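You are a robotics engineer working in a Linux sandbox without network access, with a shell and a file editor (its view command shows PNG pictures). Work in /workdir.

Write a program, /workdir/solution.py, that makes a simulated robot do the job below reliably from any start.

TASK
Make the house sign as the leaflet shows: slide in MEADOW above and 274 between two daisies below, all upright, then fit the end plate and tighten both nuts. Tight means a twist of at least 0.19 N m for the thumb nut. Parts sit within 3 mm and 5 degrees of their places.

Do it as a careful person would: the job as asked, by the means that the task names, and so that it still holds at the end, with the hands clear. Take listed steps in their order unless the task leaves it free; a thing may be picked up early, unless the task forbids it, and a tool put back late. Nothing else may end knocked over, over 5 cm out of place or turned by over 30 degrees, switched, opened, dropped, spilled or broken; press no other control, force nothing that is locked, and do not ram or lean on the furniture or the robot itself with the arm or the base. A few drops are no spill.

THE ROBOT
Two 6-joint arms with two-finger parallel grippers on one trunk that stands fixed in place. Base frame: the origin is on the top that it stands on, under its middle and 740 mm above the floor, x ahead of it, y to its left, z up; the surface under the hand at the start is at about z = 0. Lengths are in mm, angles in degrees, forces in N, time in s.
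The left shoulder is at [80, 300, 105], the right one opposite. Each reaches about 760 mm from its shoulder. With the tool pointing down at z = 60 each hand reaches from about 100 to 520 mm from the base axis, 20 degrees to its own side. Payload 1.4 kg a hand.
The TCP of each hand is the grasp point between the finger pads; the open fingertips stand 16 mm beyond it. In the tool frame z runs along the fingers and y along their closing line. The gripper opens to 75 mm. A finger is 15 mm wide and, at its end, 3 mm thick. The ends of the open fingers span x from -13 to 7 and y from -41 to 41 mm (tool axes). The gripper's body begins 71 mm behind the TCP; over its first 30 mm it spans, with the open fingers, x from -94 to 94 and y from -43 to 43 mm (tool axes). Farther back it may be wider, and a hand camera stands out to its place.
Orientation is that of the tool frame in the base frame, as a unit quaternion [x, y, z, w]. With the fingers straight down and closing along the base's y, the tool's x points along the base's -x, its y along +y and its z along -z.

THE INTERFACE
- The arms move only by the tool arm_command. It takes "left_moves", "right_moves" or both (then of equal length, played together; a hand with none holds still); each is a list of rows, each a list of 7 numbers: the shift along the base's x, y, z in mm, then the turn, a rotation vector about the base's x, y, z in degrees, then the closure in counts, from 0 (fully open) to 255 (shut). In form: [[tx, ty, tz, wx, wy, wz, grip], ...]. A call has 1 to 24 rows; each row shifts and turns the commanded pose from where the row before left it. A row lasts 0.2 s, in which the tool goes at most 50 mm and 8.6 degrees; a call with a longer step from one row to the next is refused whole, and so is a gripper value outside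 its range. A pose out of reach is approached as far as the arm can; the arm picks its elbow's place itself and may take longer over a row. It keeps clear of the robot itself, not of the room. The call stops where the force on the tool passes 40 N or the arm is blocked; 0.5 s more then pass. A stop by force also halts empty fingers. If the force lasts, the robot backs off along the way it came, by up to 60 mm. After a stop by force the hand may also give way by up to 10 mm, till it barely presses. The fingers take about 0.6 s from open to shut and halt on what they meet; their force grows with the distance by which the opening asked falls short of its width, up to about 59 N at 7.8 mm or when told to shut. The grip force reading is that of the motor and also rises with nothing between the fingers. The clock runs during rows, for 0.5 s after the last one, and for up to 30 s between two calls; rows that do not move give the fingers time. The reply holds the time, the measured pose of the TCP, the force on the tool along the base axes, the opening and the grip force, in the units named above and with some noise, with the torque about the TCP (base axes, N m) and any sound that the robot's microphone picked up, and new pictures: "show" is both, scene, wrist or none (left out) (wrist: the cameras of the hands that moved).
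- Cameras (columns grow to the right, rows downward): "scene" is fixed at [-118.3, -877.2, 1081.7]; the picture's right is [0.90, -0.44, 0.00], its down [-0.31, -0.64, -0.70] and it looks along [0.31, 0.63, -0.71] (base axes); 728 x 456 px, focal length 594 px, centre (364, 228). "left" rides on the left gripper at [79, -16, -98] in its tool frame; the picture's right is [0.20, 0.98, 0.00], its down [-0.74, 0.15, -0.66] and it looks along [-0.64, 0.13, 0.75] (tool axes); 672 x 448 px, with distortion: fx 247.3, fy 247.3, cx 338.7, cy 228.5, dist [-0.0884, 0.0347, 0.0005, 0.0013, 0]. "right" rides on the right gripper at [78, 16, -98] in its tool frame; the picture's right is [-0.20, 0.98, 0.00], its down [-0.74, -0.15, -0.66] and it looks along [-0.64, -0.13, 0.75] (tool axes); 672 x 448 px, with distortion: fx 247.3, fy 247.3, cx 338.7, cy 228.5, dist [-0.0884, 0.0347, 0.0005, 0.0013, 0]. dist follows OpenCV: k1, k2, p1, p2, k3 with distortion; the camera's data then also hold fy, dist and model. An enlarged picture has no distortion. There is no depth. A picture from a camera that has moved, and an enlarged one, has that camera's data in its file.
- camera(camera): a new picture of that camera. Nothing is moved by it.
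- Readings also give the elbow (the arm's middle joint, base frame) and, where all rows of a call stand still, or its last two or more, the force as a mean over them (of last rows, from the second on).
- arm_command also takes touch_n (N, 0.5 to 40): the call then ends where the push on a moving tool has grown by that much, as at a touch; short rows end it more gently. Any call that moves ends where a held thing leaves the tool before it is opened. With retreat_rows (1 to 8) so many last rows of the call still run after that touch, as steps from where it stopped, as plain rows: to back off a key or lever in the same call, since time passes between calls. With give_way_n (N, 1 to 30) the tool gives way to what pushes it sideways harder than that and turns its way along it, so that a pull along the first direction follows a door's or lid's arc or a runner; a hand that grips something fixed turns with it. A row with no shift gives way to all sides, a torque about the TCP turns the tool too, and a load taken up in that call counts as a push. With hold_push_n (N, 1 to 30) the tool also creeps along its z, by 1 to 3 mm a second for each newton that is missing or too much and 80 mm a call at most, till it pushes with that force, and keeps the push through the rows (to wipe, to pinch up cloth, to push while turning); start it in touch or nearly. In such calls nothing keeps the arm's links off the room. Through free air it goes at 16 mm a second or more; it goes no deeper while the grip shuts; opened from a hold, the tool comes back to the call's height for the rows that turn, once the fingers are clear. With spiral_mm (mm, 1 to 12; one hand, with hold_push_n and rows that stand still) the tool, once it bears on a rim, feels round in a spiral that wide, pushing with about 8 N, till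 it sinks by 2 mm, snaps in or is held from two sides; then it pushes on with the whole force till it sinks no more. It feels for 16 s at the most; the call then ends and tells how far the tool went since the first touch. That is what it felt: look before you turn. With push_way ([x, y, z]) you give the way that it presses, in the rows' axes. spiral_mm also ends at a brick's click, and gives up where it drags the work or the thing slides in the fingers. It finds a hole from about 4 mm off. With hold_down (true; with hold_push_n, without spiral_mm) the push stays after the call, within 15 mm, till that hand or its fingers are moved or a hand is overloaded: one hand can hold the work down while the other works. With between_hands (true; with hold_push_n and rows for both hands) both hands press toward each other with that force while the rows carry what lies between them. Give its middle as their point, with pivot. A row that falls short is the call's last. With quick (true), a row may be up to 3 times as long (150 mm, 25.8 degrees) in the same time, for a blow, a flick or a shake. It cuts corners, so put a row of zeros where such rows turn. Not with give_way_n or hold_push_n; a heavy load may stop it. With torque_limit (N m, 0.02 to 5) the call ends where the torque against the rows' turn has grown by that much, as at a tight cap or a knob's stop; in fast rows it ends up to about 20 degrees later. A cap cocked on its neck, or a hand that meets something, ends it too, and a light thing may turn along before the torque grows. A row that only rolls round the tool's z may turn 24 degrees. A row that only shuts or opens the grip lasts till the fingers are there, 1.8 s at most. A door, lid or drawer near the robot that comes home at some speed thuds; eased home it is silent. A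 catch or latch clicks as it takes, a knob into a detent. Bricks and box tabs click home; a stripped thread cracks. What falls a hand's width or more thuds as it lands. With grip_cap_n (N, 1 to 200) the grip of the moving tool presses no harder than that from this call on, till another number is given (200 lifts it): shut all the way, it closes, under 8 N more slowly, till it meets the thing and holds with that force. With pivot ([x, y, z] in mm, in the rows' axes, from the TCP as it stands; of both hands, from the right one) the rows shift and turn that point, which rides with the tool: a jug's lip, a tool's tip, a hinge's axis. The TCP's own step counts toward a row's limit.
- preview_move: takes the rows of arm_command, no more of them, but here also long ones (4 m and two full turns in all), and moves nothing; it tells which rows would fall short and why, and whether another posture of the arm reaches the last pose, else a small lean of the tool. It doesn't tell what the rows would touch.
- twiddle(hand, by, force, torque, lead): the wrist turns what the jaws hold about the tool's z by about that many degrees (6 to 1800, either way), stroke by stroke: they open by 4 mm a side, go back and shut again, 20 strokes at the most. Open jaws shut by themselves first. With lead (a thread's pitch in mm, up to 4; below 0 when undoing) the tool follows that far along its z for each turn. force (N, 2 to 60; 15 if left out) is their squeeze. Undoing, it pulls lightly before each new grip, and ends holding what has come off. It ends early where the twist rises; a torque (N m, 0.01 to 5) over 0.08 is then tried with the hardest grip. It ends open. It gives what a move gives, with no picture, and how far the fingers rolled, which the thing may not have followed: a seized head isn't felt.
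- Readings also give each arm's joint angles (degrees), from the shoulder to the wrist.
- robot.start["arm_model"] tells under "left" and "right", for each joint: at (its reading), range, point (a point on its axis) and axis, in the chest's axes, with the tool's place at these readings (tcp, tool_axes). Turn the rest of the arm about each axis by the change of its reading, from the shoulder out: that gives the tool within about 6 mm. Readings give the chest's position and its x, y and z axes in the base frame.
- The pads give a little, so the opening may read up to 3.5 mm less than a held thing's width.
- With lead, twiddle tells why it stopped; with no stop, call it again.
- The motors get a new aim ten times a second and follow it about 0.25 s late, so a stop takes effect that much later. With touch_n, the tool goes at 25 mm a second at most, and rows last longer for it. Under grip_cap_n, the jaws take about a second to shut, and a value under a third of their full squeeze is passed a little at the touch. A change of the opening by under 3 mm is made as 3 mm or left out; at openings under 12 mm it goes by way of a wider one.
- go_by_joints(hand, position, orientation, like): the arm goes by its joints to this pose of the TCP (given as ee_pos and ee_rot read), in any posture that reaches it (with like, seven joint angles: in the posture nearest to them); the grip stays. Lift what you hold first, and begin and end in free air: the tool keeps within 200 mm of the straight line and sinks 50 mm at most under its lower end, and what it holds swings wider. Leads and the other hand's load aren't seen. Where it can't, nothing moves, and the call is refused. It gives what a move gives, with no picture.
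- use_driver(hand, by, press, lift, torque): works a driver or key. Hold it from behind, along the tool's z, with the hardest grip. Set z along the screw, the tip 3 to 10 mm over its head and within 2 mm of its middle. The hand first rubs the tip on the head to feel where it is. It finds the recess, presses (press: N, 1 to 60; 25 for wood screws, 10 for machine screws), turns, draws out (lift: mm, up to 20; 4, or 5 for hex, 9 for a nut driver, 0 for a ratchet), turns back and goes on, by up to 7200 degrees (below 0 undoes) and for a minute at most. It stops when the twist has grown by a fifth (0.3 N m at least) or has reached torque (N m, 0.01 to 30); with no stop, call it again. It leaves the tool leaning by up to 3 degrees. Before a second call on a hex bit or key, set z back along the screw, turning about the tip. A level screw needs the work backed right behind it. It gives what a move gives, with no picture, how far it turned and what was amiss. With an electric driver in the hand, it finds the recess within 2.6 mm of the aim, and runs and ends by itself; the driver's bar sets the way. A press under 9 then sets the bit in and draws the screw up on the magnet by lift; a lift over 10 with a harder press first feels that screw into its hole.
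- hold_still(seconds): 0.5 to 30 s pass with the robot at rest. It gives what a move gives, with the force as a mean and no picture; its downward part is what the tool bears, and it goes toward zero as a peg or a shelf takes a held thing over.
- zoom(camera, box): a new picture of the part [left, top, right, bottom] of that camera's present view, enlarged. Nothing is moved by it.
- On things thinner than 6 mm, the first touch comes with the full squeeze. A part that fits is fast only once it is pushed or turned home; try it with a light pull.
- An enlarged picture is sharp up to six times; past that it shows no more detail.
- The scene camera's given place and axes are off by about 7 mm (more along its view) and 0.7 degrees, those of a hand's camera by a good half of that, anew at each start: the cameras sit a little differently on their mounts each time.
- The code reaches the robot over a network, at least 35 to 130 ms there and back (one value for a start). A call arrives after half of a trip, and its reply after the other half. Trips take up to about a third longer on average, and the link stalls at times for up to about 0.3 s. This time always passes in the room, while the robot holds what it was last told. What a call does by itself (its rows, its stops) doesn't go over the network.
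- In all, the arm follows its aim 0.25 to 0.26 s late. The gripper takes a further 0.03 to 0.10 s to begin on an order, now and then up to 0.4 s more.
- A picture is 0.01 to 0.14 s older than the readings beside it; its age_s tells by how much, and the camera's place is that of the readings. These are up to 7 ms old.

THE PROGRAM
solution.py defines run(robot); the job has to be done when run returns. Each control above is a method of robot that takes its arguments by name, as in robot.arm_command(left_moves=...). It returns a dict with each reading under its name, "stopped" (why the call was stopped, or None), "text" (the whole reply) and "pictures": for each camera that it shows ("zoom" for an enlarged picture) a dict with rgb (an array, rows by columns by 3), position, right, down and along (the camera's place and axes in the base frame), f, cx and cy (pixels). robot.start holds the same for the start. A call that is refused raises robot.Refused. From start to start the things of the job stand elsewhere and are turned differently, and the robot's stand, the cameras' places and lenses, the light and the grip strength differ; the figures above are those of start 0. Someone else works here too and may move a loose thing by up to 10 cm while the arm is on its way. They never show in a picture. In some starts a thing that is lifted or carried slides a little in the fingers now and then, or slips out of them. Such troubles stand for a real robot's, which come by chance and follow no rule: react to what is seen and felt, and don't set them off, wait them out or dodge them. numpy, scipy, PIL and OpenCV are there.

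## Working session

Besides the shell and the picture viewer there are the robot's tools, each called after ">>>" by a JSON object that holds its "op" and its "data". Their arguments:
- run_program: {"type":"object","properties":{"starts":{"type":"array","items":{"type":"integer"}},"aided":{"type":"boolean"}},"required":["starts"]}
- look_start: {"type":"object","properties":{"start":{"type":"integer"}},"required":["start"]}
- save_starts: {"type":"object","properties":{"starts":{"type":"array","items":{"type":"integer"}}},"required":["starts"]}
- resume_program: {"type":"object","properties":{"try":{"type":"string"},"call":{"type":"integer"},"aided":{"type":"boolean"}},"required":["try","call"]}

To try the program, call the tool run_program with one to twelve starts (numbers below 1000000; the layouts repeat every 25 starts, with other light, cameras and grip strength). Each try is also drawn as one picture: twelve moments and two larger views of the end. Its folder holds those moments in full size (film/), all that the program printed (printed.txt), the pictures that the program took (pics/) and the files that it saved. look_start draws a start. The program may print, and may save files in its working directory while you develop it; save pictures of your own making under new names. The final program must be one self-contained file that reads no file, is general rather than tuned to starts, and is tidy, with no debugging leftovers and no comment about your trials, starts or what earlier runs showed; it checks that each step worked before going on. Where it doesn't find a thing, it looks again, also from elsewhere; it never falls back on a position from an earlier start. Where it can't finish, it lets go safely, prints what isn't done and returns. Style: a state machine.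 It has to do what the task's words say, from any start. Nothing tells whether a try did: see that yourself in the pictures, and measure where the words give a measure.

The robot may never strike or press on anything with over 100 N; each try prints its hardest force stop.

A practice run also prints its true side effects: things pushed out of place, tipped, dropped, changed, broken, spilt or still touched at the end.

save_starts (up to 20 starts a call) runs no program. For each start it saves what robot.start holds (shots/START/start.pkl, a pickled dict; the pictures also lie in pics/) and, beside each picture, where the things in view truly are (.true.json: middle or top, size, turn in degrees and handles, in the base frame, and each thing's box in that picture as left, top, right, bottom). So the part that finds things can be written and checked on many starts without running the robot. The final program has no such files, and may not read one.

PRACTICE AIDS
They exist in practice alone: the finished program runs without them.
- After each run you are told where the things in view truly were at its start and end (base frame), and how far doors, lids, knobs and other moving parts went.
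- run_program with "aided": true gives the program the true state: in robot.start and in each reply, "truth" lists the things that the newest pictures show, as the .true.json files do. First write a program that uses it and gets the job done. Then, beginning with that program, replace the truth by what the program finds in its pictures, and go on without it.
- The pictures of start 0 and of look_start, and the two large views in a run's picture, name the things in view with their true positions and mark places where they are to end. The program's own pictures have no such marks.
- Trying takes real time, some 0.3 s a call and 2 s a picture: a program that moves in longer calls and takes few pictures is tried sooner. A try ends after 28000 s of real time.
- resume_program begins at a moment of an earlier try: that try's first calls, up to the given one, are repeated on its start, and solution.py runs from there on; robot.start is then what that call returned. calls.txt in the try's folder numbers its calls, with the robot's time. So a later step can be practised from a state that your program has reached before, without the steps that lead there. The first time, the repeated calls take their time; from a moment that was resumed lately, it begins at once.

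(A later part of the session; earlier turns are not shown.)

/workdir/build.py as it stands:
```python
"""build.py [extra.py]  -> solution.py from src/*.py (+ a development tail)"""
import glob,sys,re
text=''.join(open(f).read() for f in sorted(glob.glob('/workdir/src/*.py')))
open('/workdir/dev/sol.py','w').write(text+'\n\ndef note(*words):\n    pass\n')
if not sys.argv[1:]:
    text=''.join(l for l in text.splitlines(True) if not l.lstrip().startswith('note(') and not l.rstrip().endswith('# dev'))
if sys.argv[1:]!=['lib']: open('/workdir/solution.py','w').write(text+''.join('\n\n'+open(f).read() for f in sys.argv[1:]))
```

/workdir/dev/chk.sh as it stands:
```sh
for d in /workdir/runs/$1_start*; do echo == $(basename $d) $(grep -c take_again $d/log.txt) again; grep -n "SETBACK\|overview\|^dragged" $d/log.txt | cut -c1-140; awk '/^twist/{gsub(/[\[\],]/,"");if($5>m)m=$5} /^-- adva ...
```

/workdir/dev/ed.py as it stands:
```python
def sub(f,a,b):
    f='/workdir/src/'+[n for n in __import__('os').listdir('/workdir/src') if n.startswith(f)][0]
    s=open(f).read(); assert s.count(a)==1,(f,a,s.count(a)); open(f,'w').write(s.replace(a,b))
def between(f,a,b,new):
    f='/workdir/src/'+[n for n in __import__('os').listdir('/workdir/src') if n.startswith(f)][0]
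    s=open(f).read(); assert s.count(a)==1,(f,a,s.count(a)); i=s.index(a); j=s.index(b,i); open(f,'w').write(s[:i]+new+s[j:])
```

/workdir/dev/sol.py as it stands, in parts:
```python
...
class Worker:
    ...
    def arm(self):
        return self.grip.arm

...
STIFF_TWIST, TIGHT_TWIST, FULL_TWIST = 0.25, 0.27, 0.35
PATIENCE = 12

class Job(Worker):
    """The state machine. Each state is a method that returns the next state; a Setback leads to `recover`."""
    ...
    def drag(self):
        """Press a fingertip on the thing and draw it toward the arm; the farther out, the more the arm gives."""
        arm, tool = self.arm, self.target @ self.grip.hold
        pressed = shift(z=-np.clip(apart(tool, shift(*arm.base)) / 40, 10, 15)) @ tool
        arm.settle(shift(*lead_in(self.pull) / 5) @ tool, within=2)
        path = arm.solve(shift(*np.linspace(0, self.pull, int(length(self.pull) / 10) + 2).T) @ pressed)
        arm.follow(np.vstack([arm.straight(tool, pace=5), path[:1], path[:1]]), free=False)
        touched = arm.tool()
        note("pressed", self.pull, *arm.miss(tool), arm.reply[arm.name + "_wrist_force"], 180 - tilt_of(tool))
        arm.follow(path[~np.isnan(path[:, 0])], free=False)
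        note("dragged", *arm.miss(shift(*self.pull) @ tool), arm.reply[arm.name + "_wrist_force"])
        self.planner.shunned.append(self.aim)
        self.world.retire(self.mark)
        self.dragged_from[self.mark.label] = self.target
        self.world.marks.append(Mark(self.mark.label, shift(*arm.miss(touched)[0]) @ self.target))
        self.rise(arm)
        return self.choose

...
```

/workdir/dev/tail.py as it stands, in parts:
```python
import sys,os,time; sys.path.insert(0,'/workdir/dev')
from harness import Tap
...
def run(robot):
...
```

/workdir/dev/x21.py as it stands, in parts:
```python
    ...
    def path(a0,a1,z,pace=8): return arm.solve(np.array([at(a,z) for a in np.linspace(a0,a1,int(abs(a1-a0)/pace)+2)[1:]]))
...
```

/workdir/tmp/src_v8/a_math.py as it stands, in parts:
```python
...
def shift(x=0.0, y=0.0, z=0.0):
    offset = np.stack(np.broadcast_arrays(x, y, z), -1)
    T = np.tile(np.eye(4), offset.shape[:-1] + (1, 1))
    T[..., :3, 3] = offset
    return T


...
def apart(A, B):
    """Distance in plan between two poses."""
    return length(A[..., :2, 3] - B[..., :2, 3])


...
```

```bash
cd /workdir && cat src/b_arm.py
```

```text
# ---------------------------------------------------------------- arms

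# Joints: azimuth, shoulder, elbow, wrist pitch, wrist yaw, roll.
JOINT_AXES = (2, 1, 1, 1, 0, 2)
JOINT_OFFSETS = ((20, 0, 0), (0, 0, 264), (-60, 0, 245), (0, 0, 74.1), (0, 0, 0))
TCP_OFFSET = np.array([44, 0, 166.2])
JOINT_LOW = np.array([-125, -80, 26, -86, -80, -116.0])
JOINT_HIGH = np.array([125, 112, 172, 86.5, 80, 116.0])
JOINT_MIDDLE = np.array([0, 25, 80, 70, 0, 0.0])
LINK_MASSES = ((1, (0, 0, 132), 1.4), (2, (-55, 0, 125), 1.0), (3, (0, 0, 50), 0.45),
               (4, (0, 0, 10), 0.4), (5, (10, 0, 70), 0.8))
FRICTION = np.array([0.17, 0.35, 0.42, 0.27, 0.2, 0.2])
OPEN, TIP = 75.0, 16.0


class Arm:
    """One arm: its kinematics, what is learnt about its errors, and its moves.

    Joint vectors q are always as the motors read them. `error` holds, for each joint, a zero
    offset, a gain and a flex under gravity, and then small twists of the tool and of the foot.
    """

    ERROR_MEAN = np.r_[[0] * 6, [0] * 6, 0, 0, 0, 1.0, 0.3, 0.3, [0] * 6, 0, 0, 0, 0, -0.7, 0]
    ERROR_SPREAD = np.r_[0.6, 1.2, 1.5, 2.5, 2, 2.5, 0.4, 1.2, 1, 1.5, 1.5, 0.3, 0.01, 0.3, 0.5, 1, 1, 0.5,
                         1.2, 1.2, 1.2, 0.3, 0.3, 0.3, 12, 3, 2, 0.3, 0.5, 0.01]

    def __init__(self, robot, name):
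        self.robot, self.name = robot, name
        model = robot.start["arm_model"][name]
        self.side = 1 if name == "left" else -1
        self.axis_sign = np.sign(model["axis"][0][2])
        self.base = np.round(np.add(robot.start["chest position"], [*model["point"][0][:2], 0]))
        self.error = self.ERROR_MEAN.copy()
        self.mount = nominal_mount(self.side)
        self.drag = np.c_[np.zeros(6), FRICTION, np.zeros((6, 2))]
        self.drag_cov = np.tile(np.diag([0.35, 0.09, 0.08, 0.02]) ** 2, (6, 1, 1))
        self.closure = 0
        self.read(robot.start)
        self.command, self.in_step = self.chain(self.q)[-1], False

    # -- kinematics

    def chain(self, q):
        """Poses of the six links and of the TCP."""
        links = [shift(*self.base) @ turn(2, q[..., 0])]
        for j, offset in enumerate(JOINT_OFFSETS, 1):
            links.append(links[-1] @ shift(*offset) @ turn(JOINT_AXES[j], q[..., j]))
        return links + [links[-1] @ shift(*TCP_OFFSET)]

    def angles(self, T):
        """Joint angles of the ideal arm for TCP poses; NaN where they are out of reach."""
        wrist = T[..., :3, 3] - T[..., :3, :3] @ TCP_OFFSET - self.base
        azimuth = np.degrees(np.arctan2(wrist[..., 1], wrist[..., 0]))
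        local = turn(2, -azimuth) @ T
        yaw = -np.degrees(np.arcsin(np.clip(local[..., 1, 2], -1, 1)))
        pitch = np.arctan2(local[..., 0, 2], local[..., 2, 2])
        out = length(wrist[..., :2]) - JOINT_OFFSETS[0][0] - JOINT_OFFSETS[3][2] * np.sin(pitch)
        up = wrist[..., 2] - JOINT_OFFSETS[3][2] * np.cos(pitch)
        upper, fore = length(np.array(JOINT_OFFSETS[1:3]))
        cosine = (out ** 2 + up ** 2 - upper ** 2 - fore ** 2) / (2 * upper * fore)
        bend = np.arccos(np.where(np.abs(cosine) <= 1, cosine, np.nan))
        shoulder = np.degrees(np.arctan2(out, up) - np.arctan2(fore * np.sin(bend), upper + fore * cosine))
        elbow = np.degrees(bend + np.arctan2(-JOINT_OFFSETS[2][0], JOINT_OFFSETS[2][2]))
        pitch = np.degrees(pitch)
        roll = yaw_of(turn(0, -yaw) @ turn(1, -pitch) @ local)
        return np.stack([azimuth, shoulder, elbow, wrap(pitch - shoulder - elbow), yaw, roll], -1)

    def gravity(self, q):
        """Torque of gravity on each joint, N m."""
        links, torque = self.chain(q), np.zeros(np.shape(q))
        for link, centre, mass in LINK_MASSES:
            point = links[link][..., :3, :3] @ centre + links[link][..., :3, 3]
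            for j in range(1, link + 1):
                axis, lever = links[j][..., :3, JOINT_AXES[j]], point - links[j][..., :3, 3]
                torque[..., j] += (axis[..., 1] * lever[..., 0] - axis[..., 0] * lever[..., 1]) * mass * 9.81e-3
        return torque

    def error_terms(self, q):
        return np.stack([np.ones(np.shape(q)), np.radians(q - JOINT_MIDDLE), self.gravity(q)], -2)

    def deviation(self, q):
        return (self.error_terms(q) * self.error[:18].reshape(3, 6)).sum(-2)

    def footing(self):
        return shift(*self.base) @ twist(self.error[24:]) @ shift(*-self.base)

    def links(self, q):
        """True poses of the six links and of the TCP."""
        footing = self.footing()
        return [footing @ link for link in self.chain(q + self.deviation(q))]

    def tool(self, q=None):
        """True pose of the TCP."""
        q = self.q if q is None else q
        return self.footing() @ self.chain(q + self.deviation(q))[-1] @ twist(self.error[18:24])

    def solve(self, T):
        """Joint readings at which the TCP truly has the pose T; NaN beyond the joints' limits."""
        ideal = self.angles(inv(self.footing()) @ T @ inv(twist(self.error[18:24])))
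        q = ideal - self.deviation(ideal - self.deviation(ideal))
        return np.where(((q >= JOINT_LOW) & (q <= JOINT_HIGH)).all(-1, keepdims=True), q, np.nan)

    # -- readings

    def read(self, reply):
        """Take the joint angles from a reply, refined by the finer reading of the TCP's place."""
        r, s = reply[self.name + "_joint angles"], self.axis_sign
        q = np.array([s * r[0], r[1], r[3], r[4], s * (r[5] - 90), s * r[6]])
        places = self.chain(q + np.r_[np.zeros((1, 6)), 0.01 * np.eye(6)])[-1][:, :3, 3]
        J = (places[1:] - places[0]).T / 0.01
        self.q = q + J.T @ np.linalg.solve(J @ J.T + 3 * np.eye(3), reply[self.name + "_ee_pos"] - places[0])
        self.gap = reply[self.name + "_finger_gap"]
        self.reply = reply

    # -- joint friction: how far the command has to lead a joint

    def drag_terms(self, q, heading):
        torque = self.gravity(q)
        return np.stack([np.ones(np.shape(q)), heading, torque, heading * np.abs(torque)], -1)

    def lead(self, q, heading):
        return (self.drag_terms(q, heading) * self.drag).sum(-1)

    def learn_drag(self, before, heading):
        """Kalman update from a free move that began at `before` and ended along `heading`."""
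        travel = self.q - before
        terms, lag = self.drag_terms(self.q, heading), self.angles(self.command) - self.q
        self.drag_cov[:, 0, 0] += 0.025 ** 2 + (0.0012 * length(travel)) ** 2
        self.drag_cov[:, 1, 1] += 0.008 ** 2
        for j in np.flatnonzero(np.abs(heading) == 1):
            surprise = lag[j] - terms[j] @ self.drag[j]
            if travel[j] * heading[j] > 0.04 or surprise * heading[j] > 0:
                spread = self.drag_cov[j] @ terms[j]
                gain = spread / (terms[j] @ spread + 0.14 ** 2)
                self.drag[j] += gain * np.clip(surprise, -0.6, 0.6)
                self.drag_cov[j] -= np.outer(gain, spread)

    # -- moves

    def rows(self, aims, quick):
        """Rows that lead the commanded pose through joint aims, and the pose each one ends in."""
        rows, ends, T = [], [], self.command
        for a, b in zip([self.angles(T), *aims], aims):
            step = untwist(inv(self.chain(a)[-1]) @ self.chain(b)[-1])
            count = int(max(length(step[:3]) / 46, length(step[3:]) / 8.1) / (3 if quick else 1)) + 1
            for goal in self.chain(np.linspace(a, b, count + 1)[1:])[-1]:
                move = np.round(goal[:3, 3] - T[:3, 3], 1)
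                spin = np.round(Rotation.from_matrix(goal[:3, :3] @ T[:3, :3].T).as_rotvec(degrees=True), 1)
                T = pose(Rotation.from_rotvec(spin, degrees=True).as_matrix() @ T[:3, :3], T[:3, 3] + move)
                rows.append([*move.tolist(), *spin.tolist(), self.closure])
                ends.append(T)
        return rows, ends

    def call(self, rows, **options):
        self.read(self.robot.arm_command(**{self.name + "_moves": rows}, **options))
        why = self.reply["stopped"] or ("a move fell short" if "short" in self.reply["text"] else None)
        if why:
            self.lose_step()
            raise (Resisted if "torque grew" in why else Blocked)(f"the {self.name} arm stopped: {why}")

    def lose_step(self):
        """The commanded pose is no longer known exactly."""
        self.command, self.in_step = self.chain(self.q + self.lead(self.q, np.zeros(6)))[-1], False

    def regain_step(self):
        """In free air, set the commanded pose anew where it is; close to its body the robot may refuse that."""
        if self.in_step:
            return
        position = np.round(self.command[:3, 3], 1)
        orientation = np.round(Rotation.from_matrix(self.command[:3, :3]).as_quat(), 4)
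        with contextlib.suppress(self.robot.Refused):
            self.read(self.robot.go_by_joints(hand=self.name, position=position.tolist(), orientation=orientation.tolist()))
            self.command, self.in_step = pose(Rotation.from_quat(orientation).as_matrix(), position), True

    def follow(self, path, free=True, **options):
        """Move through joint readings, leading each joint by its friction."""
        before = self.q
        steps = np.diff([before, *path], axis=0)
        headings = np.clip(steps * len(path) / 0.15, -1, 1)
        aims = np.clip(path + self.lead(path, headings), JOINT_LOW - 1, JOINT_HIGH + 1)
        rows, ends = self.rows(aims, options.get("quick"))
        for first in range(0, len(rows), 24):
            self.call(rows[first:first + 24], **options)
            self.command = ends[first:first + 24][-1]
        if free and self.in_step:
            self.learn_drag(before, headings[-1] * (np.abs(headings[len(path) // 2:].mean(0)) == 1))

    def sweep(self, postures):
        """Joint-space path through postures, slowing toward its end."""
        path = [self.q]
        for goal in postures:
            trial = self.chain(np.linspace(path[-1], goal, 21))[-1]
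            turns = Rotation.from_matrix(np.swapaxes(trial[:-1, :3, :3], 1, 2) @ trial[1:, :3, :3]).magnitude()
            pace = max(length(np.diff(trial[:, :3, 3], axis=0)).max() / 40, np.degrees(turns.max()) / 7.3)
            path += list(np.linspace(path[-1], goal, int(20 * pace) + 2)[1:])
        return np.array(path[1:-1] + [path[-1] + share * (path[-2] - path[-1]) for share in (0.4, 0.12, 0)])

    def straight(self, goal, pace=12.0):
        """Joint readings along a straight line of the TCP, at most `pace` mm a row."""
        start = self.tool()
        way = untwist(inv(start) @ goal)
        count = max(int(max(length(way[:3]) / pace, length(way[3:]) / 5)) + 1, 3)
        path = self.solve(np.array([start @ twist(way * share) for share in np.arange(1, count + 1) / count]))
        if np.isnan(path[-1]).any():
            raise Blocked(f"a pose is beyond the {self.name} arm's reach")
        return path[~np.isnan(path[:, 0])]

    def miss(self, goal):
        """How far the TCP is from a pose: shift along the base's axes and angle."""
        T = self.tool()
        return T[:3, 3] - goal[:3, 3], length(untwist(inv(goal) @ T)[3:])

    def settle(self, goal, within=0.7, tries=5):
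        """Go straight to a pose in free air, correcting until the readings agree."""
        for _ in range(tries):
            offset, angle = self.miss(goal)
            if length(offset) < within and angle < 0.5 * within:
                break
            self.follow(self.straight(goal))

    def want_gap(self, gap):
        """The fingers go to this opening with the next rows."""
        self.closure = int(round(np.clip(255 * (1 - gap / OPEN), 0, 255)))

    def set_gap(self, gap, **options):
        self.want_gap(gap)
        self.call([[0, 0, 0, 0, 0, 0, self.closure]], **options)


def nominal_mount(side):
    """Pose of a hand camera (x right, y down, z along the view) in its tool frame."""
    return shift(78.7, -16.4 * side, -97.8) @ turn(2, 90 - 11.7 * side) @ turn(0, -41.03)


def upright(yaw, lean=0.0):
    """Tool pointing down, its camera toward -x at yaw 0, the fingers leaning away from the camera."""
    return turn(2, yaw) @ turn(1, 180 - np.asarray(lean))
```

```bash
cd /workdir/dev && python cp.py 048_start162 410 406 2>&1 | tail -2 && cp /tmp/rp_048_start162/state_406.pkl ../runs/048_start162/ && cd .. && cat > /tmp/e2.py <<'EOF'
import sys; sys.path.insert(0,'/workdir/dev')
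from ed import *
sub('i','''        pressed = shift(z=-np.clip(apart(tool, shift(*arm.base)) / 40, 10, 15)) @ tool''','''        pressed = shift(z=-np.clip((apart(tool, shift(*arm.base)) / 120) ** 2, 10, 28)) @ tool''')
EOF
python /tmp/e2.py && cat > dev/x51.py <<'EOF'
def experiment(job):
    Job.grasp=lambda self: self.finish
    job.run(job.choose)
EOF
echo '{"state":"048_start162/state_406.pkl"}' > dev/cfg.json && python build.py dev/tail.py dev/x51.py; grep -n "def apart" -A4 src/a_math.py
```

```text
limit
048_start162 54 ['state_406.pkl', 'log.txt']
101:def apart(A, B):
102-    """Distance in plan between two poses."""
103-    return length(A[..., :2, 3] - B[..., :2, 3])
104-
105-
```

>>> {"op": "resume_program", "data": {"try": "048_start162", "call": 406}}

```text
start 162: the program ran to its end; ended at 606 s after 13 calls; force stops 0; side effects: none; picture: runs/049_start162/film.png
truly, at the start (base frame, mm): slate sign frame middle [401.0, 136.0, 19.0], turned 84.0 degrees; letter m tile middle [213.0, 79.0, 4.0], turned 95.0 degrees; letter e tile middle [632.0, 69.0, 4.0], turned -33.0 degrees; letter a tile middle [633.0, -87.0, 4.0], turned 91.0 degrees; letter d tile middle [352.0, -97.0, 4.0], turned 130.0 degrees; letter o tile middle [742.0, 140.0, 4.0], turned -119.0 degrees; letter w tile middle [128.0, -47.0, 4.0], turned 152.0 degrees; daisy tile middle [757.0, 14.0, 4.0], turned -79.0 degrees; number two tile middle [79.0, 110.0, 4.0], turned 56.0 degrees; number seven tile middle [722.0, -302.0, 4.0], turned 116.0 degrees; number four tile middle [138.0, -210.0, 4.0], turned 65.0 degrees; daisy tile middle [218.0, -20.0, 4.0], turned 147.0 degrees; end plate middle [390.0, -192.0, 10.0], turned -89.0 degrees; thumb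 nut middle [543.0, -172.0, 7.0], turned -128.0 degrees; thumb nut middle [263.0, -190.0, 7.0], turned 142.0 degrees; leaflet middle [433.0, -350.0, 133.0], turned 180.0 degrees
truly, at the end (base frame, mm): slate sign frame middle [401.0, 136.0, 19.0], turned 84.0 degrees; letter m tile middle [359.0, 51.0, 18.0], turned 84.0 degrees; letter e tile middle [363.0, 86.0, 18.0], turned 84.0 degrees; letter a tile middle [366.0, 121.0, 18.0], turned 84.0 degrees; letter d tile middle [370.0, 155.0, 18.0], turned 84.0 degrees; letter o tile middle [374.0, 190.0, 18.0], turned 84.0 degrees; letter w tile middle [377.0, 225.0, 18.0], turned 84.0 degrees; daisy tile middle [757.0, 14.0, 4.0], turned -79.0 degrees; number two tile middle [441.0, 203.0, 18.0], turned 84.0 degrees; number seven tile middle [659.0, -145.0, 4.0], turned 115.0 degrees; number four tile middle [138.0, -210.0, 4.0], turned 65.0 degrees; daisy tile middle [437.0, 162.0, 18.0], turned 84.0 degrees; end plate middle [390.0, -192.0, 10.0], turned -89.0 degrees; thumb nut middle [543.0, -172.0, 7.0], turned -128.0 degrees; thumb nut middle [263.0, -190.0, 7.0], turned 142.0 degrees; leaflet middle [433.0, -350.0, 133.0], turned 180.0 degrees
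```

```bash
cd /workdir && cat runs/049_start162/log.txt | cut -c1-170
```

```text
-- choose 7 #406 428s
grip left 55.00 -30 inf [ 727.6 -302.     0. ]
touch left 0 inf 165.86 23.49 -110.17 [-12.6  12.2] 46.20
touch left 75.00 inf 165.86 23.49 -110.17 [-12.6  12.2] 46.20
touch right 0 inf 165.86 23.49 -110.17 [-12.6  12.2] 46.20
touch right 75.00 11.88 2.67 47.47 -112.20 [ 13. -17.] 11.43
-- approach 7 #406 431s
measure v001 1.00/129
at [-2.9 -0.3  1.5  0.   0.  -0.2]
-- drag 7 #410 440s
pressed [-69.4 166.1  -0. ] [10.4  1.4  2.3] 4.06 [-0.9, -0.3, 1.9] 47.47
dragged [11.8 -5.   1.1] 4.81 [-1.3, -1.6, 1.6]
-- choose 7 #415 447s
grip right 42.00 41 7.57 [ 661.3 -144.8    0. ]
-- approach 7 #415 448s
measure v002 1.00/142
at [-2.2 -3.1  0.1  0.   0.  -1. ]
-- <lambda> 7 #417 452s
-- finish 7 #417 452s
```

```bash
cd /workdir && cat > /tmp/e3.py <<'EOF'
import sys; sys.path.insert(0,'/workdir/dev')
from ed import *
sub('i','PATIENCE = 12','PATIENCE = 20')
EOF
python /tmp/e3.py && echo '{}' > dev/cfg.json && python build.py dev/tail.py
```

```text
(no output)
```

>>> {"op": "run_program", "data": {"starts": [112,137,187,212,237]}}

```text
start 112: the program ran to its end; ended at 1700 s after 1043 calls; force stops 0; side effects: none; picture: runs/050_start112/film.png
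truly, at the start (base frame, mm): slate sign frame middle [401.0, 136.0, 19.0], turned 84.0 degrees; letter m tile middle [213.0, 79.0, 4.0], turned 95.0 degrees; letter e tile middle [632.0, 69.0, 4.0], turned -33.0 degrees; letter a tile middle [633.0, -87.0, 4.0], turned 91.0 degrees; letter d tile middle [352.0, -97.0, 4.0], turned 130.0 degrees; letter o tile middle [742.0, 140.0, 4.0], turned -119.0 degrees; letter w tile middle [128.0, -47.0, 4.0], turned 152.0 degrees; daisy tile middle [757.0, 14.0, 4.0], turned -79.0 degrees; number two tile middle [79.0, 110.0, 4.0], turned 56.0 degrees; number seven tile middle [722.0, -302.0, 4.0], turned 116.0 degrees; number four tile middle [138.0, -210.0, 4.0], turned 65.0 degrees; daisy tile middle [218.0, -20.0, 4.0], turned 147.0 degrees; end plate middle [390.0, -192.0, 10.0], turned -89.0 degrees; thumb nut middle [543.0, -172.0, 7.0], turned -128.0 degrees; thumb nut middle [263.0, -190.0, 7.0], turned 142.0 degrees; leaflet middle [433.0, -348.0, 133.0], turned 179.0 degrees
truly, at the end (base frame, mm): slate sign frame middle [285.0, 168.0, 19.0], turned 45.0 degrees; letter m tile middle [200.0, 128.0, 18.0], turned 45.0 degrees; letter e tile middle [225.0, 153.0, 18.0], turned 45.0 degrees; letter a tile middle [249.0, 178.0, 18.0], turned 45.0 degrees; letter d tile middle [274.0, 202.0, 18.0], turned 45.0 degrees; letter o tile middle [298.0, 227.0, 18.0], turned 45.0 degrees; letter w tile middle [323.0, 251.0, 18.0], turned 45.0 degrees; daisy tile middle [367.0, 202.0, 18.0], turned 45.0 degrees; number two tile middle [278.0, 114.0, 18.0], turned 45.0 degrees; number seven tile middle [308.0, 144.0, 18.0], turned 45.0 degrees; number four tile middle [338.0, 173.0, 18.0], turned 45.0 degrees;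 daisy tile middle [249.0, 84.0, 18.0], turned 45.0 degrees; end plate middle [379.0, 260.0, 28.0], turned 45.0 degrees; thumb nut middle [425.0, 213.0, 32.0], turned -15.0 degrees; thumb nut middle [331.0, 308.0, 32.0], turned 160.0 degrees; leaflet middle [433.0, -348.0, 133.0], turned 179.0 degrees
The sign is assembled and both nuts are tight.

start 137: the program ran to its end; ended at 1214 s after 937 calls; force stops 2, the hardest at 44 N; side effects: none; picture: runs/050_start137/film.png
truly, at the start (base frame, mm): slate sign frame middle [401.0, 136.0, 19.0], turned 84.0 degrees; letter m tile middle [213.0, 79.0, 4.0], turned 95.0 degrees; letter e tile middle [632.0, 69.0, 4.0], turned -33.0 degrees; letter a tile middle [633.0, -87.0, 4.0], turned 91.0 degrees; letter d tile middle [352.0, -97.0, 4.0], turned 130.0 degrees; letter o tile middle [742.0, 140.0, 4.0], turned -119.0 degrees; letter w tile middle [128.0, -47.0, 4.0], turned 152.0 degrees; daisy tile middle [757.0, 14.0, 4.0], turned -79.0 degrees; number two tile middle [79.0, 110.0, 4.0], turned 56.0 degrees; number seven tile middle [722.0, -302.0, 4.0], turned 116.0 degrees; number four tile middle [138.0, -210.0, 4.0], turned 65.0 degrees; daisy tile middle [218.0, -20.0, 4.0], turned 147.0 degrees; end plate middle [390.0, -192.0, 10.0], turned -89.0 degrees; thumb nut middle [543.0, -172.0, 7.0], turned -128.0 degrees; thumb nut middle [263.0, -190.0, 7.0], turned 142.0 degrees; leaflet middle [433.0, -350.0, 133.0], turned 180.0 degrees
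truly, at the end (base frame, mm): slate sign frame middle [401.0, 136.0, 19.0], turned 84.0 degrees; letter m tile middle [359.0, 51.0, 18.0], turned 84.0 degrees; letter e tile middle [363.0, 86.0, 18.0], turned 84.0 degrees; letter a tile middle [366.0, 121.0, 18.0], turned 84.0 degrees; letter d tile middle [370.0, 155.0, 18.0], turned 84.0 degrees; letter o tile middle [374.0, 190.0, 18.0], turned 84.0 degrees; letter w tile middle [377.0, 224.0, 18.0], turned 84.0 degrees; daisy tile middle [757.0, 14.0, 4.0], turned -79.0 degrees; number two tile middle [441.0, 204.0, 18.0], turned 84.0 degrees; number seven tile middle [729.0, -304.0, 4.0], turned 115.0 degrees; number four tile middle [138.0, -210.0, 4.0], turned 65.0 degrees; daisy tile middle [437.0, 163.0, 18.0], turned 84.0 degrees; end plate middle [354.0, -113.0, 10.0], turned -63.0 degrees; thumb nut middle [513.0, -99.0, 7.0], turned -136.0 degrees; thumb nut middle [248.0, -166.0, 7.0], turned 151.0 degrees; leaflet middle [365.0, -327.0, 133.0], turned -172.0 degrees
Stopped, since the 7 tile is not found. Not in place: the 7 tile, the 4 tile, the daisy tile, the end plate, a thumb nut, a thumb nut

start 187: the program ran to its end; ended at 1425 s after 879 calls; force stops 0; side effects: none; picture: runs/050_start187/film.png
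truly, at the start (base frame, mm): slate sign frame middle [401.0, 136.0, 19.0], turned 84.0 degrees; letter m tile middle [213.0, 79.0, 4.0], turned 95.0 degrees; letter e tile middle [632.0, 69.0, 4.0], turned -33.0 degrees; letter a tile middle [633.0, -87.0, 4.0], turned 91.0 degrees; letter d tile middle [352.0, -97.0, 4.0], turned 130.0 degrees; letter o tile middle [742.0, 140.0, 4.0], turned -119.0 degrees; letter w tile middle [128.0, -47.0, 4.0], turned 152.0 degrees; daisy tile middle [757.0, 14.0, 4.0], turned -79.0 degrees; number two tile middle [79.0, 110.0, 4.0], turned 56.0 degrees; number seven tile middle [722.0, -302.0, 4.0], turned 116.0 degrees; number four tile middle [138.0, -210.0, 4.0], turned 65.0 degrees; daisy tile middle [218.0, -20.0, 4.0], turned 147.0 degrees; end plate middle [390.0, -192.0, 10.0], turned -89.0 degrees; thumb nut middle [543.0, -172.0, 7.0], turned -128.0 degrees; thumb nut middle [263.0, -190.0, 7.0], turned 142.0 degrees; leaflet middle [433.0, -348.0, 133.0], turned 179.0 degrees
truly, at the end (base frame, mm): slate sign frame middle [401.0, 136.0, 19.0], turned 84.0 degrees; letter m tile middle [359.0, 52.0, 18.0], turned 84.0 degrees; letter e tile middle [363.0, 86.0, 18.0], turned 84.0 degrees; letter a tile middle [366.0, 121.0, 18.0], turned 84.0 degrees; letter d tile middle [370.0, 155.0, 18.0], turned 84.0 degrees; letter o tile middle [374.0, 190.0, 18.0], turned 84.0 degrees; letter w tile middle [377.0, 225.0, 18.0], turned 84.0 degrees; daisy tile middle [443.0, 214.0, 18.0], turned 84.0 degrees; number two tile middle [430.0, 90.0, 18.0], turned 84.0 degrees; number seven tile middle [434.0, 131.0, 18.0], turned 84.0 degrees; number four tile middle [438.0, 173.0, 18.0], turned 84.0 degrees; daisy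 tile middle [425.0, 48.0, 18.0], turned 84.0 degrees; end plate middle [415.0, 267.0, 28.0], turned 84.0 degrees; thumb nut middle [348.0, 273.0, 32.0], turned -169.0 degrees; thumb nut middle [481.0, 259.0, 32.0], turned -133.0 degrees; leaflet middle [432.0, -348.0, 133.0], turned 179.0 degrees
The sign is assembled and both nuts are tight.

start 212: the program ran to its end; ended at 636 s after 369 calls; force stops 0; side effects: none; picture: runs/050_start212/film.png
truly, at the start (base frame, mm): slate sign frame middle [401.0, 136.0, 19.0], turned 84.0 degrees; letter m tile middle [213.0, 79.0, 4.0], turned 95.0 degrees; letter e tile middle [632.0, 69.0, 4.0], turned -33.0 degrees; letter a tile middle [633.0, -87.0, 4.0], turned 91.0 degrees; letter d tile middle [352.0, -97.0, 4.0], turned 130.0 degrees; letter o tile middle [742.0, 140.0, 4.0], turned -119.0 degrees; letter w tile middle [128.0, -47.0, 4.0], turned 152.0 degrees; daisy tile middle [757.0, 14.0, 4.0], turned -79.0 degrees; number two tile middle [79.0, 110.0, 4.0], turned 56.0 degrees; number seven tile middle [722.0, -302.0, 4.0], turned 116.0 degrees; number four tile middle [138.0, -210.0, 4.0], turned 65.0 degrees; daisy tile middle [218.0, -20.0, 4.0], turned 147.0 degrees; end plate middle [390.0, -192.0, 10.0], turned -89.0 degrees; thumb nut middle [543.0, -172.0, 7.0], turned -128.0 degrees; thumb nut middle [263.0, -190.0, 7.0], turned 142.0 degrees; leaflet middle [433.0, -350.0, 133.0], turned 180.0 degrees
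truly, at the end (base frame, mm): slate sign frame middle [401.0, 136.0, 19.0], turned 84.0 degrees; letter m tile middle [365.0, 110.0, 18.0], turned 84.0 degrees; letter e tile middle [368.0, 144.0, 18.0], turned 84.0 degrees; letter a tile middle [372.0, 179.0, 18.0], turned 84.0 degrees; letter d tile middle [376.0, 213.0, 18.0], turned 84.0 degrees; letter o tile middle [740.0, 124.0, 4.0], turned -124.0 degrees; letter w tile middle [128.0, -47.0, 4.0], turned 152.0 degrees; daisy tile middle [757.0, 14.0, 4.0], turned -79.0 degrees; number two tile middle [79.0, 110.0, 4.0], turned 56.0 degrees; number seven tile middle [722.0, -302.0, 4.0], turned 116.0 degrees; number four tile middle [138.0, -210.0, 4.0], turned 65.0 degrees; daisy tile middle [218.0, -20.0, 4.0], turned 147.0 degrees; end plate middle [390.0, -192.0, 10.0], turned -89.0 degrees; thumb nut middle [543.0, -172.0, 7.0], turned -128.0 degrees; thumb nut middle [263.0, -190.0, 7.0], turned 142.0 degrees; leaflet middle [433.0, -350.0, 133.0], turned 180.0 degrees
Stopped, since the O tile is not seen where it was. Not in place: the O tile, the W tile, the daisy tile, the 2 tile, the 7 tile, the 4 tile, the daisy tile, the end plate, a thumb nut, a thumb nut

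start 237: the program ran to its end; ended at 1608 s after 1011 calls; force stops 0; side effects: none; picture: runs/050_start237/film.png
truly, at the start (base frame, mm): slate sign frame middle [401.0, 136.0, 19.0], turned 84.0 degrees; letter m tile middle [213.0, 79.0, 4.0], turned 95.0 degrees; letter e tile middle [632.0, 69.0, 4.0], turned -33.0 degrees; letter a tile middle [633.0, -87.0, 4.0], turned 91.0 degrees; letter d tile middle [352.0, -97.0, 4.0], turned 130.0 degrees; letter o tile middle [742.0, 140.0, 4.0], turned -119.0 degrees; letter w tile middle [128.0, -47.0, 4.0], turned 152.0 degrees; daisy tile middle [757.0, 14.0, 4.0], turned -79.0 degrees; number two tile middle [79.0, 110.0, 4.0], turned 56.0 degrees; number seven tile middle [722.0, -302.0, 4.0], turned 116.0 degrees; number four tile middle [138.0, -210.0, 4.0], turned 65.0 degrees; daisy tile middle [218.0, -20.0, 4.0], turned 147.0 degrees; end plate middle [390.0, -192.0, 10.0], turned -89.0 degrees; thumb nut middle [543.0, -172.0, 7.0], turned -128.0 degrees; thumb nut middle [263.0, -190.0, 7.0], turned 142.0 degrees; leaflet middle [433.0, -348.0, 133.0], turned 179.0 degrees
truly, at the end (base frame, mm): slate sign frame middle [400.0, 136.0, 19.0], turned 84.0 degrees; letter m tile middle [358.0, 52.0, 18.0], turned 84.0 degrees; letter e tile middle [361.0, 86.0, 18.0], turned 84.0 degrees; letter a tile middle [366.0, 121.0, 18.0], turned 84.0 degrees; letter d tile middle [369.0, 156.0, 18.0], turned 84.0 degrees; letter o tile middle [373.0, 190.0, 18.0], turned 84.0 degrees; letter w tile middle [377.0, 225.0, 18.0], turned 84.0 degrees; daisy tile middle [443.0, 214.0, 18.0], turned 84.0 degrees; number two tile middle [429.0, 90.0, 18.0], turned 84.0 degrees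; number seven tile middle [434.0, 131.0, 18.0], turned 84.0 degrees; number four tile middle [438.0, 173.0, 18.0], turned 84.0 degrees; daisy tile middle [424.0, 48.0, 18.0], turned 84.0 degrees; end plate middle [415.0, 267.0, 28.0], turned 84.0 degrees; thumb nut middle [348.0, 273.0, 32.0], turned -165.0 degrees; thumb nut middle [481.0, 259.0, 32.0], turned -46.0 degrees; leaflet middle [433.0, -348.0, 133.0], turned 179.0 degrees
The sign is assembled and both nuts are tight.
```

```bash
cd /workdir && bash dev/chk.sh 050 | cut -c1-200; n=$(grep -n -- "-- choose O" runs/050_start212/log.txt | head -1 | cut -d: -f1); tail -n +$n runs/050_start212/log.txt | cut -c1-170 | head -70
```

```text
== 050_start112 0 again
171:dragged [17.  -3.9  3.8] 6.12 [2.0, -1.1, 1.4]
187:dragged [17.6 -3.3  1. ] 6.21 [3.0, -0.6, 1.8]
343:dragged [10.1 -7.  -4.5] 3.62 [-0.1, -3.1, 1.9]
348:SETBACK the 7 tile is not seen where it was
371:dragged [ 13.2 -19.4  -5.8] 5.83 [-2.7, -3.9, 2.6]
380:SETBACK the 7 tile is not seen where it was
394:SETBACK a pose is beyond the right arm's reach
407:dragged [12.7 -5.3  4.2] 5.52 [3.2, 0.2, 2.4]
427:dragged [16.6  2.7 -6.5] 5.10 [3.9, 1.2, 1.7]
432:SETBACK the 7 tile is not seen where it was
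447:dragged [14.6 -1.6 -8.2] 4.79 [4.2, 0.1, 1.4]
452:SETBACK the 7 tile is not seen where it was
467:dragged [15.9 -3.9  1.3] 5.45 [-2.4, -3.9, 2.5]
481:SETBACK the place on the table is taken
502:SETBACK the frame is not seen where it was
505:-- overview 7 #527 774s
506:overview [288.3 167.1   0. ]
585:dragged [11.9 -4.9 -5.9] 4.74 [2.5, -1.1, 0.0]
590:SETBACK the daisy tile is not seen where it was
613:dragged [12.2 -6.7 -6.3] 4.71 [2.8, -1.2, 1.2]
618:SETBACK the daisy tile is not seen where it was
633:dragged [11.4 -7.2 -7.4] 4.68 [2.6, -2.2, 0.4]
638:SETBACK the daisy tile is not seen where it was
650:SETBACK the daisy tile is not seen where it was
666:dragged [17.9 -9.8 -5.5] 5.35 [3.6, -1.7, 2.0]
671:SETBACK the daisy tile is not seen where it was
694:dragged [ 24.  -10.8   2.1] 7.40 [2.4, -2.1, 3.0]
twist 0.39; twist 0.39; 
== 050_start137 0 again
172:dragged [18.4 -5.7  3.6] 6.37 [6.3, -1.2, 1.9]
188:dragged [16.  -4.7  1.2] 5.24 [3.7, -1.1, 2.2]
204:dragged [19.5 -4.9 -0.4] 6.13 [2.5, -2.2, 1.8]
360:dragged [ 13.3 -26.1  -6.2] 5.63 [-3.5, -5.8, 3.6]
365:SETBACK the 7 tile is not seen where it was
376:SETBACK the right arm stopped: stopped in row 22 (right hand): the arm was blocked; the commanded pose is now the measured one
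388:SETBACK a pose is beyond the right arm's reach
396:SETBACK the 7 tile is out of reach
407:SETBACK the 7 tile is out of reach
422:SETBACK the right arm stopped: stopped in row 4 (right hand): the arm was blocked (upper arm on something outside); the commanded pose i
431:SETBACK the right arm stopped: stopped in row 4 (right hand): the arm was blocked (upper arm on something outside); the commanded pose i
443:SETBACK a pose is beyond the right arm's reach
455:SETBACK the right arm stopped: stopped in row 5 (right hand): the arm was blocked (upper arm on something outside); the commanded pose i
463:SETBACK the 7 tile is out of reach
476:SETBACK the 7 tile is not seen where it was
480:SETBACK the right arm stopped: stopped in row 7 (right hand): the arm was blocked (upper arm on something outside); the commanded pose i
494:SETBACK the right arm stopped: stopped in row 13 (right hand): the force on the tool passed its limit at 44 N (the readings are from aft
728:SETBACK the right arm stopped: stopped in row 4 (right hand): the force on the tool passed its limit at 40 N (the readings are from afte

== 050_start187 0 again
170:dragged [14.7 -3.6 -3.6] 5.20 [3.8, -0.7, 1.1]
175:SETBACK the O tile is not seen where it was
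190:dragged [17.3 -4.6  1.2] 6.03 [2.9, -0.7, 1.9]
206:dragged [19.4 -5.8  1.6] 6.02 [4.8, -0.9, 2.6]
362:dragged [12.8 -4.6 -0.7] 5.17 [0.2, -0.9, 2.4]
462:dragged [ 9.8 -5.2 -6.5] 3.93 [3.3, -1.8, -0.6]
467:SETBACK the daisy tile is not seen where it was
482:dragged [ 8.4 -6.2 -8.1] 3.52 [2.9, -1.4, 0.2]
491:SETBACK the daisy tile is not seen where it was
514:dragged [19.8 -8.3  1.2] 6.09 [3.3, -0.7, 2.6]
602:SETBACK the right arm stopped: stopped in row 9 (right hand): the held thing left the tool; the commanded pose is now the measured one
twist 0.49; twist 0.38; 
== 050_start212 0 again
84:SETBACK the fingers missed the A tile
90:SETBACK the A tile is not seen where it was
200:dragged [16.7 -3.6 -3.3] 5.21 [3.2, 0.1, 2.3]
205:SETBACK the O tile is not seen where it was
220:dragged [14.8 -3.8 -8.5] 4.41 [3.3, -1.2, 1.3]
225:SETBACK the O tile is not seen where it was
240:dragged [13.5 -8.6 -5.2] 4.84 [3.3, -2.2, 1.0]
245:SETBACK the O tile is not seen where it was
257:SETBACK the O tile is not seen where it was
273:dragged [17.4  8.4 -7.1] 5.00 [3.0, 0.1, 1.3]
278:SETBACK the O tile is not seen where it was
293:dragged [16.1  8.7 -3.9] 5.03 [3.1, 0.4, 3.2]
298:SETBACK the O tile is not seen where it was
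310:SETBACK the O tile is not seen where it was
326:dragged [14.9 -1.2 -6.2] 4.93 [4.3, -1.0, 1.5]
331:SETBACK the O tile is not seen where it was
354:dragged [15.6 -3.2 -7. ] 4.77 [3.8, 0.0, -0.1]
359:SETBACK the O tile is not seen where it was
374:dragged [16.6 -2.9 -7.1] 4.70 [3.3, 0.5, 1.3]
379:SETBACK the O tile is not seen where it was
394:dragged [ 12.6 -14.1  -5.5] 5.17 [4.3, -2.7, 1.5]

== 050_start237 0 again
170:dragged [15.4 -2.8 -4.5] 5.10 [7.0, -1.2, 1.2]
175:SETBACK the O tile is not seen where it was
190:dragged [15.1 -2.3 -5.5] 4.74 [3.8, -0.2, 1.3]
195:SETBACK the O tile is not seen where it was
218:dragged [22.  -5.1 -0.8] 6.05 [3.4, -1.3, 3.0]
378:dragged [12.1 -4.8  2.8] 5.33 [-2.3, -2.3, 2.8]
394:dragged [20.1  4.1  2.4] 6.27 [2.4, -0.2, 3.0]
445:SETBACK the right arm stopped: a move fell short
458:dragged [ -3.3 -25.2   0.8] 6.49 [1.7, -3.4, 8.4]
513:dragged [ 9.6 -1.4 -5.9] 4.02 [2.7, -0.7, 0.0]
518:SETBACK the daisy tile is not seen where it was
541:dragged [12.6 -7.5 -6. ] 4.23 [1.4, -1.3, -0.7]
550:SETBACK the daisy tile is not seen where it was
565:dragged [13.3 -7.8 -6.3] 3.99 [3.1, -1.8, 0.0]
570:SETBACK the daisy tile is not seen where it was
593:dragged [13.6 -6.1 -6. ] 4.63 [3.7, -2.1, 1.0]
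598:SETBACK the daisy tile is not seen where it was
613:dragged [ 13.9 -11.7  -6. ] 4.64 [3.2, -2.2, 1.3]
618:SETBACK the daisy tile is not seen where it was
633:dragged [16.4 -3.7 -7.1] 5.16 [3.9, -1.4, 1.9]
638:SETBACK the daisy tile is not seen where it was
653:dragged [12.9 -5.2 -6.4] 4.48 [2.6, -0.6, 0.4]
658:SETBACK the daisy tile is not seen where it was
673:dragged [21.5 -9.  -0.2] 6.19 [2.8, -1.4, 2.1]
758:SETBACK the right arm stopped: stopped in row 5 (right hand): the held thing left the tool; the commanded pose is now the measured one
855:SETBACK the right arm stopped: stopped in row 3 (right hand): the held thing left the tool; the commanded pose is now the measured one
twist 0.45; twist 0.4; 
-- choose O #243 385s
grip left 55.00 -30 inf [746.  140.9   0. ]
touch left 0 1.57 -20.41 40.06 98.94 [ 0.8 -5.4] 34.38
touch left 75.00 3.71 -22.40 48.52 94.18 [ 0.6 -5.5] 28.50
touch right 0 inf -69.52 23.49 -110.17 [-9.2 12.2] 46.20
touch right 75.00 inf -69.52 23.49 -110.17 [-9.2 12.2] 46.20
-- approach O #243 392s
measure v048 1.00/130
at [ 2.8 -0.2 -2.7  0.   0.  -0.4]
-- drag O #245 397s
pressed [-58.4  13.9  -0. ] [10.  -1.8  4. ] 3.88 [1.1, 0.2, 2.9] 40.06
dragged [16.7 -3.6 -3.3] 5.21 [3.2, 0.1, 2.3]
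-- choose O #249 401s
grip left 35.00 41 8.81 [692.8 150.7   0. ]
-- approach O #249 402s
measure v049 None
SETBACK the O tile is not seen where it was
-- recover O #252 405s
-- choose O #254 406s
-- search O #254 406s
-- choose O #254 406s
grip left 55.00 -30 inf [744.5 138.6   0. ]
touch left 0 1.56 -4.69 40.41 -93.99 [ 2.3 -5. ] 36.37
touch left 75.00 3.69 -2.84 47.10 -99.18 [ 2.4 -5. ] 26.08
touch right 0 inf -69.89 23.49 -110.17 [-9.2 12.2] 46.20
touch right 75.00 inf -69.89 23.49 -110.17 [-9.2 12.2] 46.20
-- approach O #254 413s
measure v050 1.00/130
at [-5.5  3.5  1.3  0.   0.   0.3]
-- drag O #256 417s
pressed [-137.1   28.4   -0. ] [12.3 -3.3 -0.1] 4.36 [1.9, -0.5, 4.1] 40.41
dragged [14.8 -3.8 -8.5] 4.41 [3.3, -1.2, 1.3]
-- choose O #261 423s
grip left 35.00 30 4.57 [615.6 169.5   0. ]
-- approach O #261 424s
measure v051 None
SETBACK the O tile is not seen where it was
-- recover O #264 428s
-- choose O #266 430s
-- search O #266 430s
-- choose O #266 430s
grip left 55.00 -30 inf [750.2 141.6   0. ]
touch left 0 1.60 -8.80 40.56 -103.85 [ 1.9 -5.2] 29.49
touch left 75.00 3.76 -20.60 49.93 94.91 [ 0.9 -5.4] 26.68
touch right 0 inf -69.57 23.49 -110.17 [-9.2 12.2] 46.20
touch right 75.00 inf -69.57 23.49 -110.17 [-9.2 12.2] 46.20
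-- approach O #266 433s
measure v052 1.00/130
at [-1.9  0.5 -0.   0.   0.   0.4]
-- drag O #268 437s
pressed [-57.7  55.4  -0. ] [11.7 -1.7  1.9] 4.36 [-1.9, 0.8, 3.3] 40.56
dragged [13.5 -8.6 -5.2] 4.84 [3.3, -2.2, 1.0]
-- choose O #275 442s
grip left 35.00 41 12.03 [695.7 191.6   0. ]
-- approach O #275 443s
measure v053 None
SETBACK the O tile is not seen where it was
-- recover O #278 446s
-- choose O #280 447s
-- search O #280 447s
-- choose O #280 447s
grip left 55.00 -30 inf [751.6 143.1   0. ]
touch left 0 1.62 -3.56 42.89 -88.21 [ 2.3 -5. ] 35.98
touch left 75.00 3.75 -2.75 49.54 -94.44 [ 2.4 -5. ] 27.34
touch right 0 inf -69.19 23.49 -110.17 [-9.2 12.2] 46.20
touch right 75.00 inf -69.19 23.49 -110.17 [-9.2 12.2] 46.20
-- approach O #280 452s
measure v054 None
SETBACK the O tile is not seen where it was
-- recover O #282 456s
```

```bash
cd /workdir && n=$(grep -n -- "-- choose 7" runs/050_start137/log.txt | head -1 | cut -d: -f1); tail -n +$n runs/050_start137/log.txt | grep -v -E "^around v[0-9]+ *$|^touch .* inf " | cut -c1-190 | head -70
```

```text
-- choose 7 #432 624s
grip left 55.00 -30 inf [ 730.7 -304.     0. ]
touch right 75.00 8.98 1.82 46.77 -108.36 [13.  -9.1] 16.42
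-- approach 7 #432 627s
measure v072 1.00/142
at [-2.6  1.   0.9  0.   0.  -0.5]
-- drag 7 #436 633s
pressed [-74.3 185.7  -0. ] [9.1 2.7 2.6] 3.99 [1.1, 1.2, 2.6] 46.77
dragged [ 13.3 -26.1  -6.2] 5.63 [-3.5, -5.8, 3.6]
-- choose 7 #443 642s
grip right 42.00 41 7.40 [ 660.9 -149.9    0. ]
-- approach 7 #443 643s
measure v073 None
SETBACK the 7 tile is not seen where it was
-- recover 7 #445 648s
-- choose 7 #447 649s
-- search 7 #447 649s
-- choose 7 #447 649s
grip left 55.00 -30 inf [ 731.  -306.8    0. ]
touch right 75.00 10.68 -0.26 48.15 -108.64 [  9.8 -12.4] 14.17
-- approach 7 #447 653s
SETBACK the right arm stopped: stopped in row 22 (right hand): the arm was blocked; the commanded pose is now the measured one
-- recover 7 #448 657s
-- choose 7 #449 657s
grip left 55.00 -30 inf [ 731.  -306.8    0. ]
touch right 75.00 12.37 -2.26 50.56 -109.95 [  3.3 -19.4] 9.27
-- approach 7 #449 660s
measure v074 1.00/142
at [-4.8 -5.9  0.6  0.   0.  -1.1]
-- drag 7 #452 663s
SETBACK a pose is beyond the right arm's reach
-- recover 7 #452 663s
-- choose 7 #452 663s
grip left 55.00 -30 inf [ 738.6 -308.4    0. ]
touch right 75.00 11.60 -3.01 54.23 -102.91 [  3.4 -17.8] 12.35
SETBACK the 7 tile is out of reach
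-- recover 7 #452 666s
-- choose 7 #452 666s
-- search 7 #452 666s
around v075 0.91/129 7 [ 735.3 -308.3    0.7]
-- choose 7 #455 674s
grip left 55.00 -30 inf [ 735.3 -308.3    0. ]
touch right 75.00 12.11 -4.01 53.57 -105.64 [  1.5 -18.5] 9.94
SETBACK the 7 tile is out of reach
-- recover 7 #455 679s
-- choose 7 #455 679s
-- search 7 #455 679s
around v076 0.85/120 7 [ 728.5 -305.5    3.4]
-- choose 7 #457 683s
grip left 55.00 -30 inf [ 728.5 -305.5    0. ]
touch right 75.00 13.76 3.58 45.35 -120.00 [ 13.  -16.9] 7.30
-- approach 7 #457 687s
measure v077 1.00/142
at [-6.5 -6.2 -0.2  0.   0.   0.8]
-- drag 7 #460 694s
SETBACK the right arm stopped: stopped in row 4 (right hand): the arm was blocked (upper arm on something outside); the commanded pose is now the measured one
-- recover 7 #461 695s
-- choose 7 #462 696s
grip left 55.00 -30 inf [ 737.2 -308.3    0. ]
touch right 75.00 12.71 0.64 52.77 -105.72 [ -0.2 -19.5] 10.96
-- approach 7 #462 699s
SETBACK the right arm stopped: stopped in row 4 (right hand): the arm was blocked (upper arm on something outside); the commanded pose is now the measured one
-- recover 7 #464 702s
-- choose 7 #464 702s
grip left 55.00 -30 inf [ 737.2 -308.3    0. ]
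touch right 75.00 15.69 4.80 46.65 -117.93 [  5.6 -11.2] 7.11
-- approach 7 #464 705s
measure v078 None 1.00/142
at [-3.5 -9.7 16.2  0.   0.  -0. ]
-- drag 7 #467 709s
```

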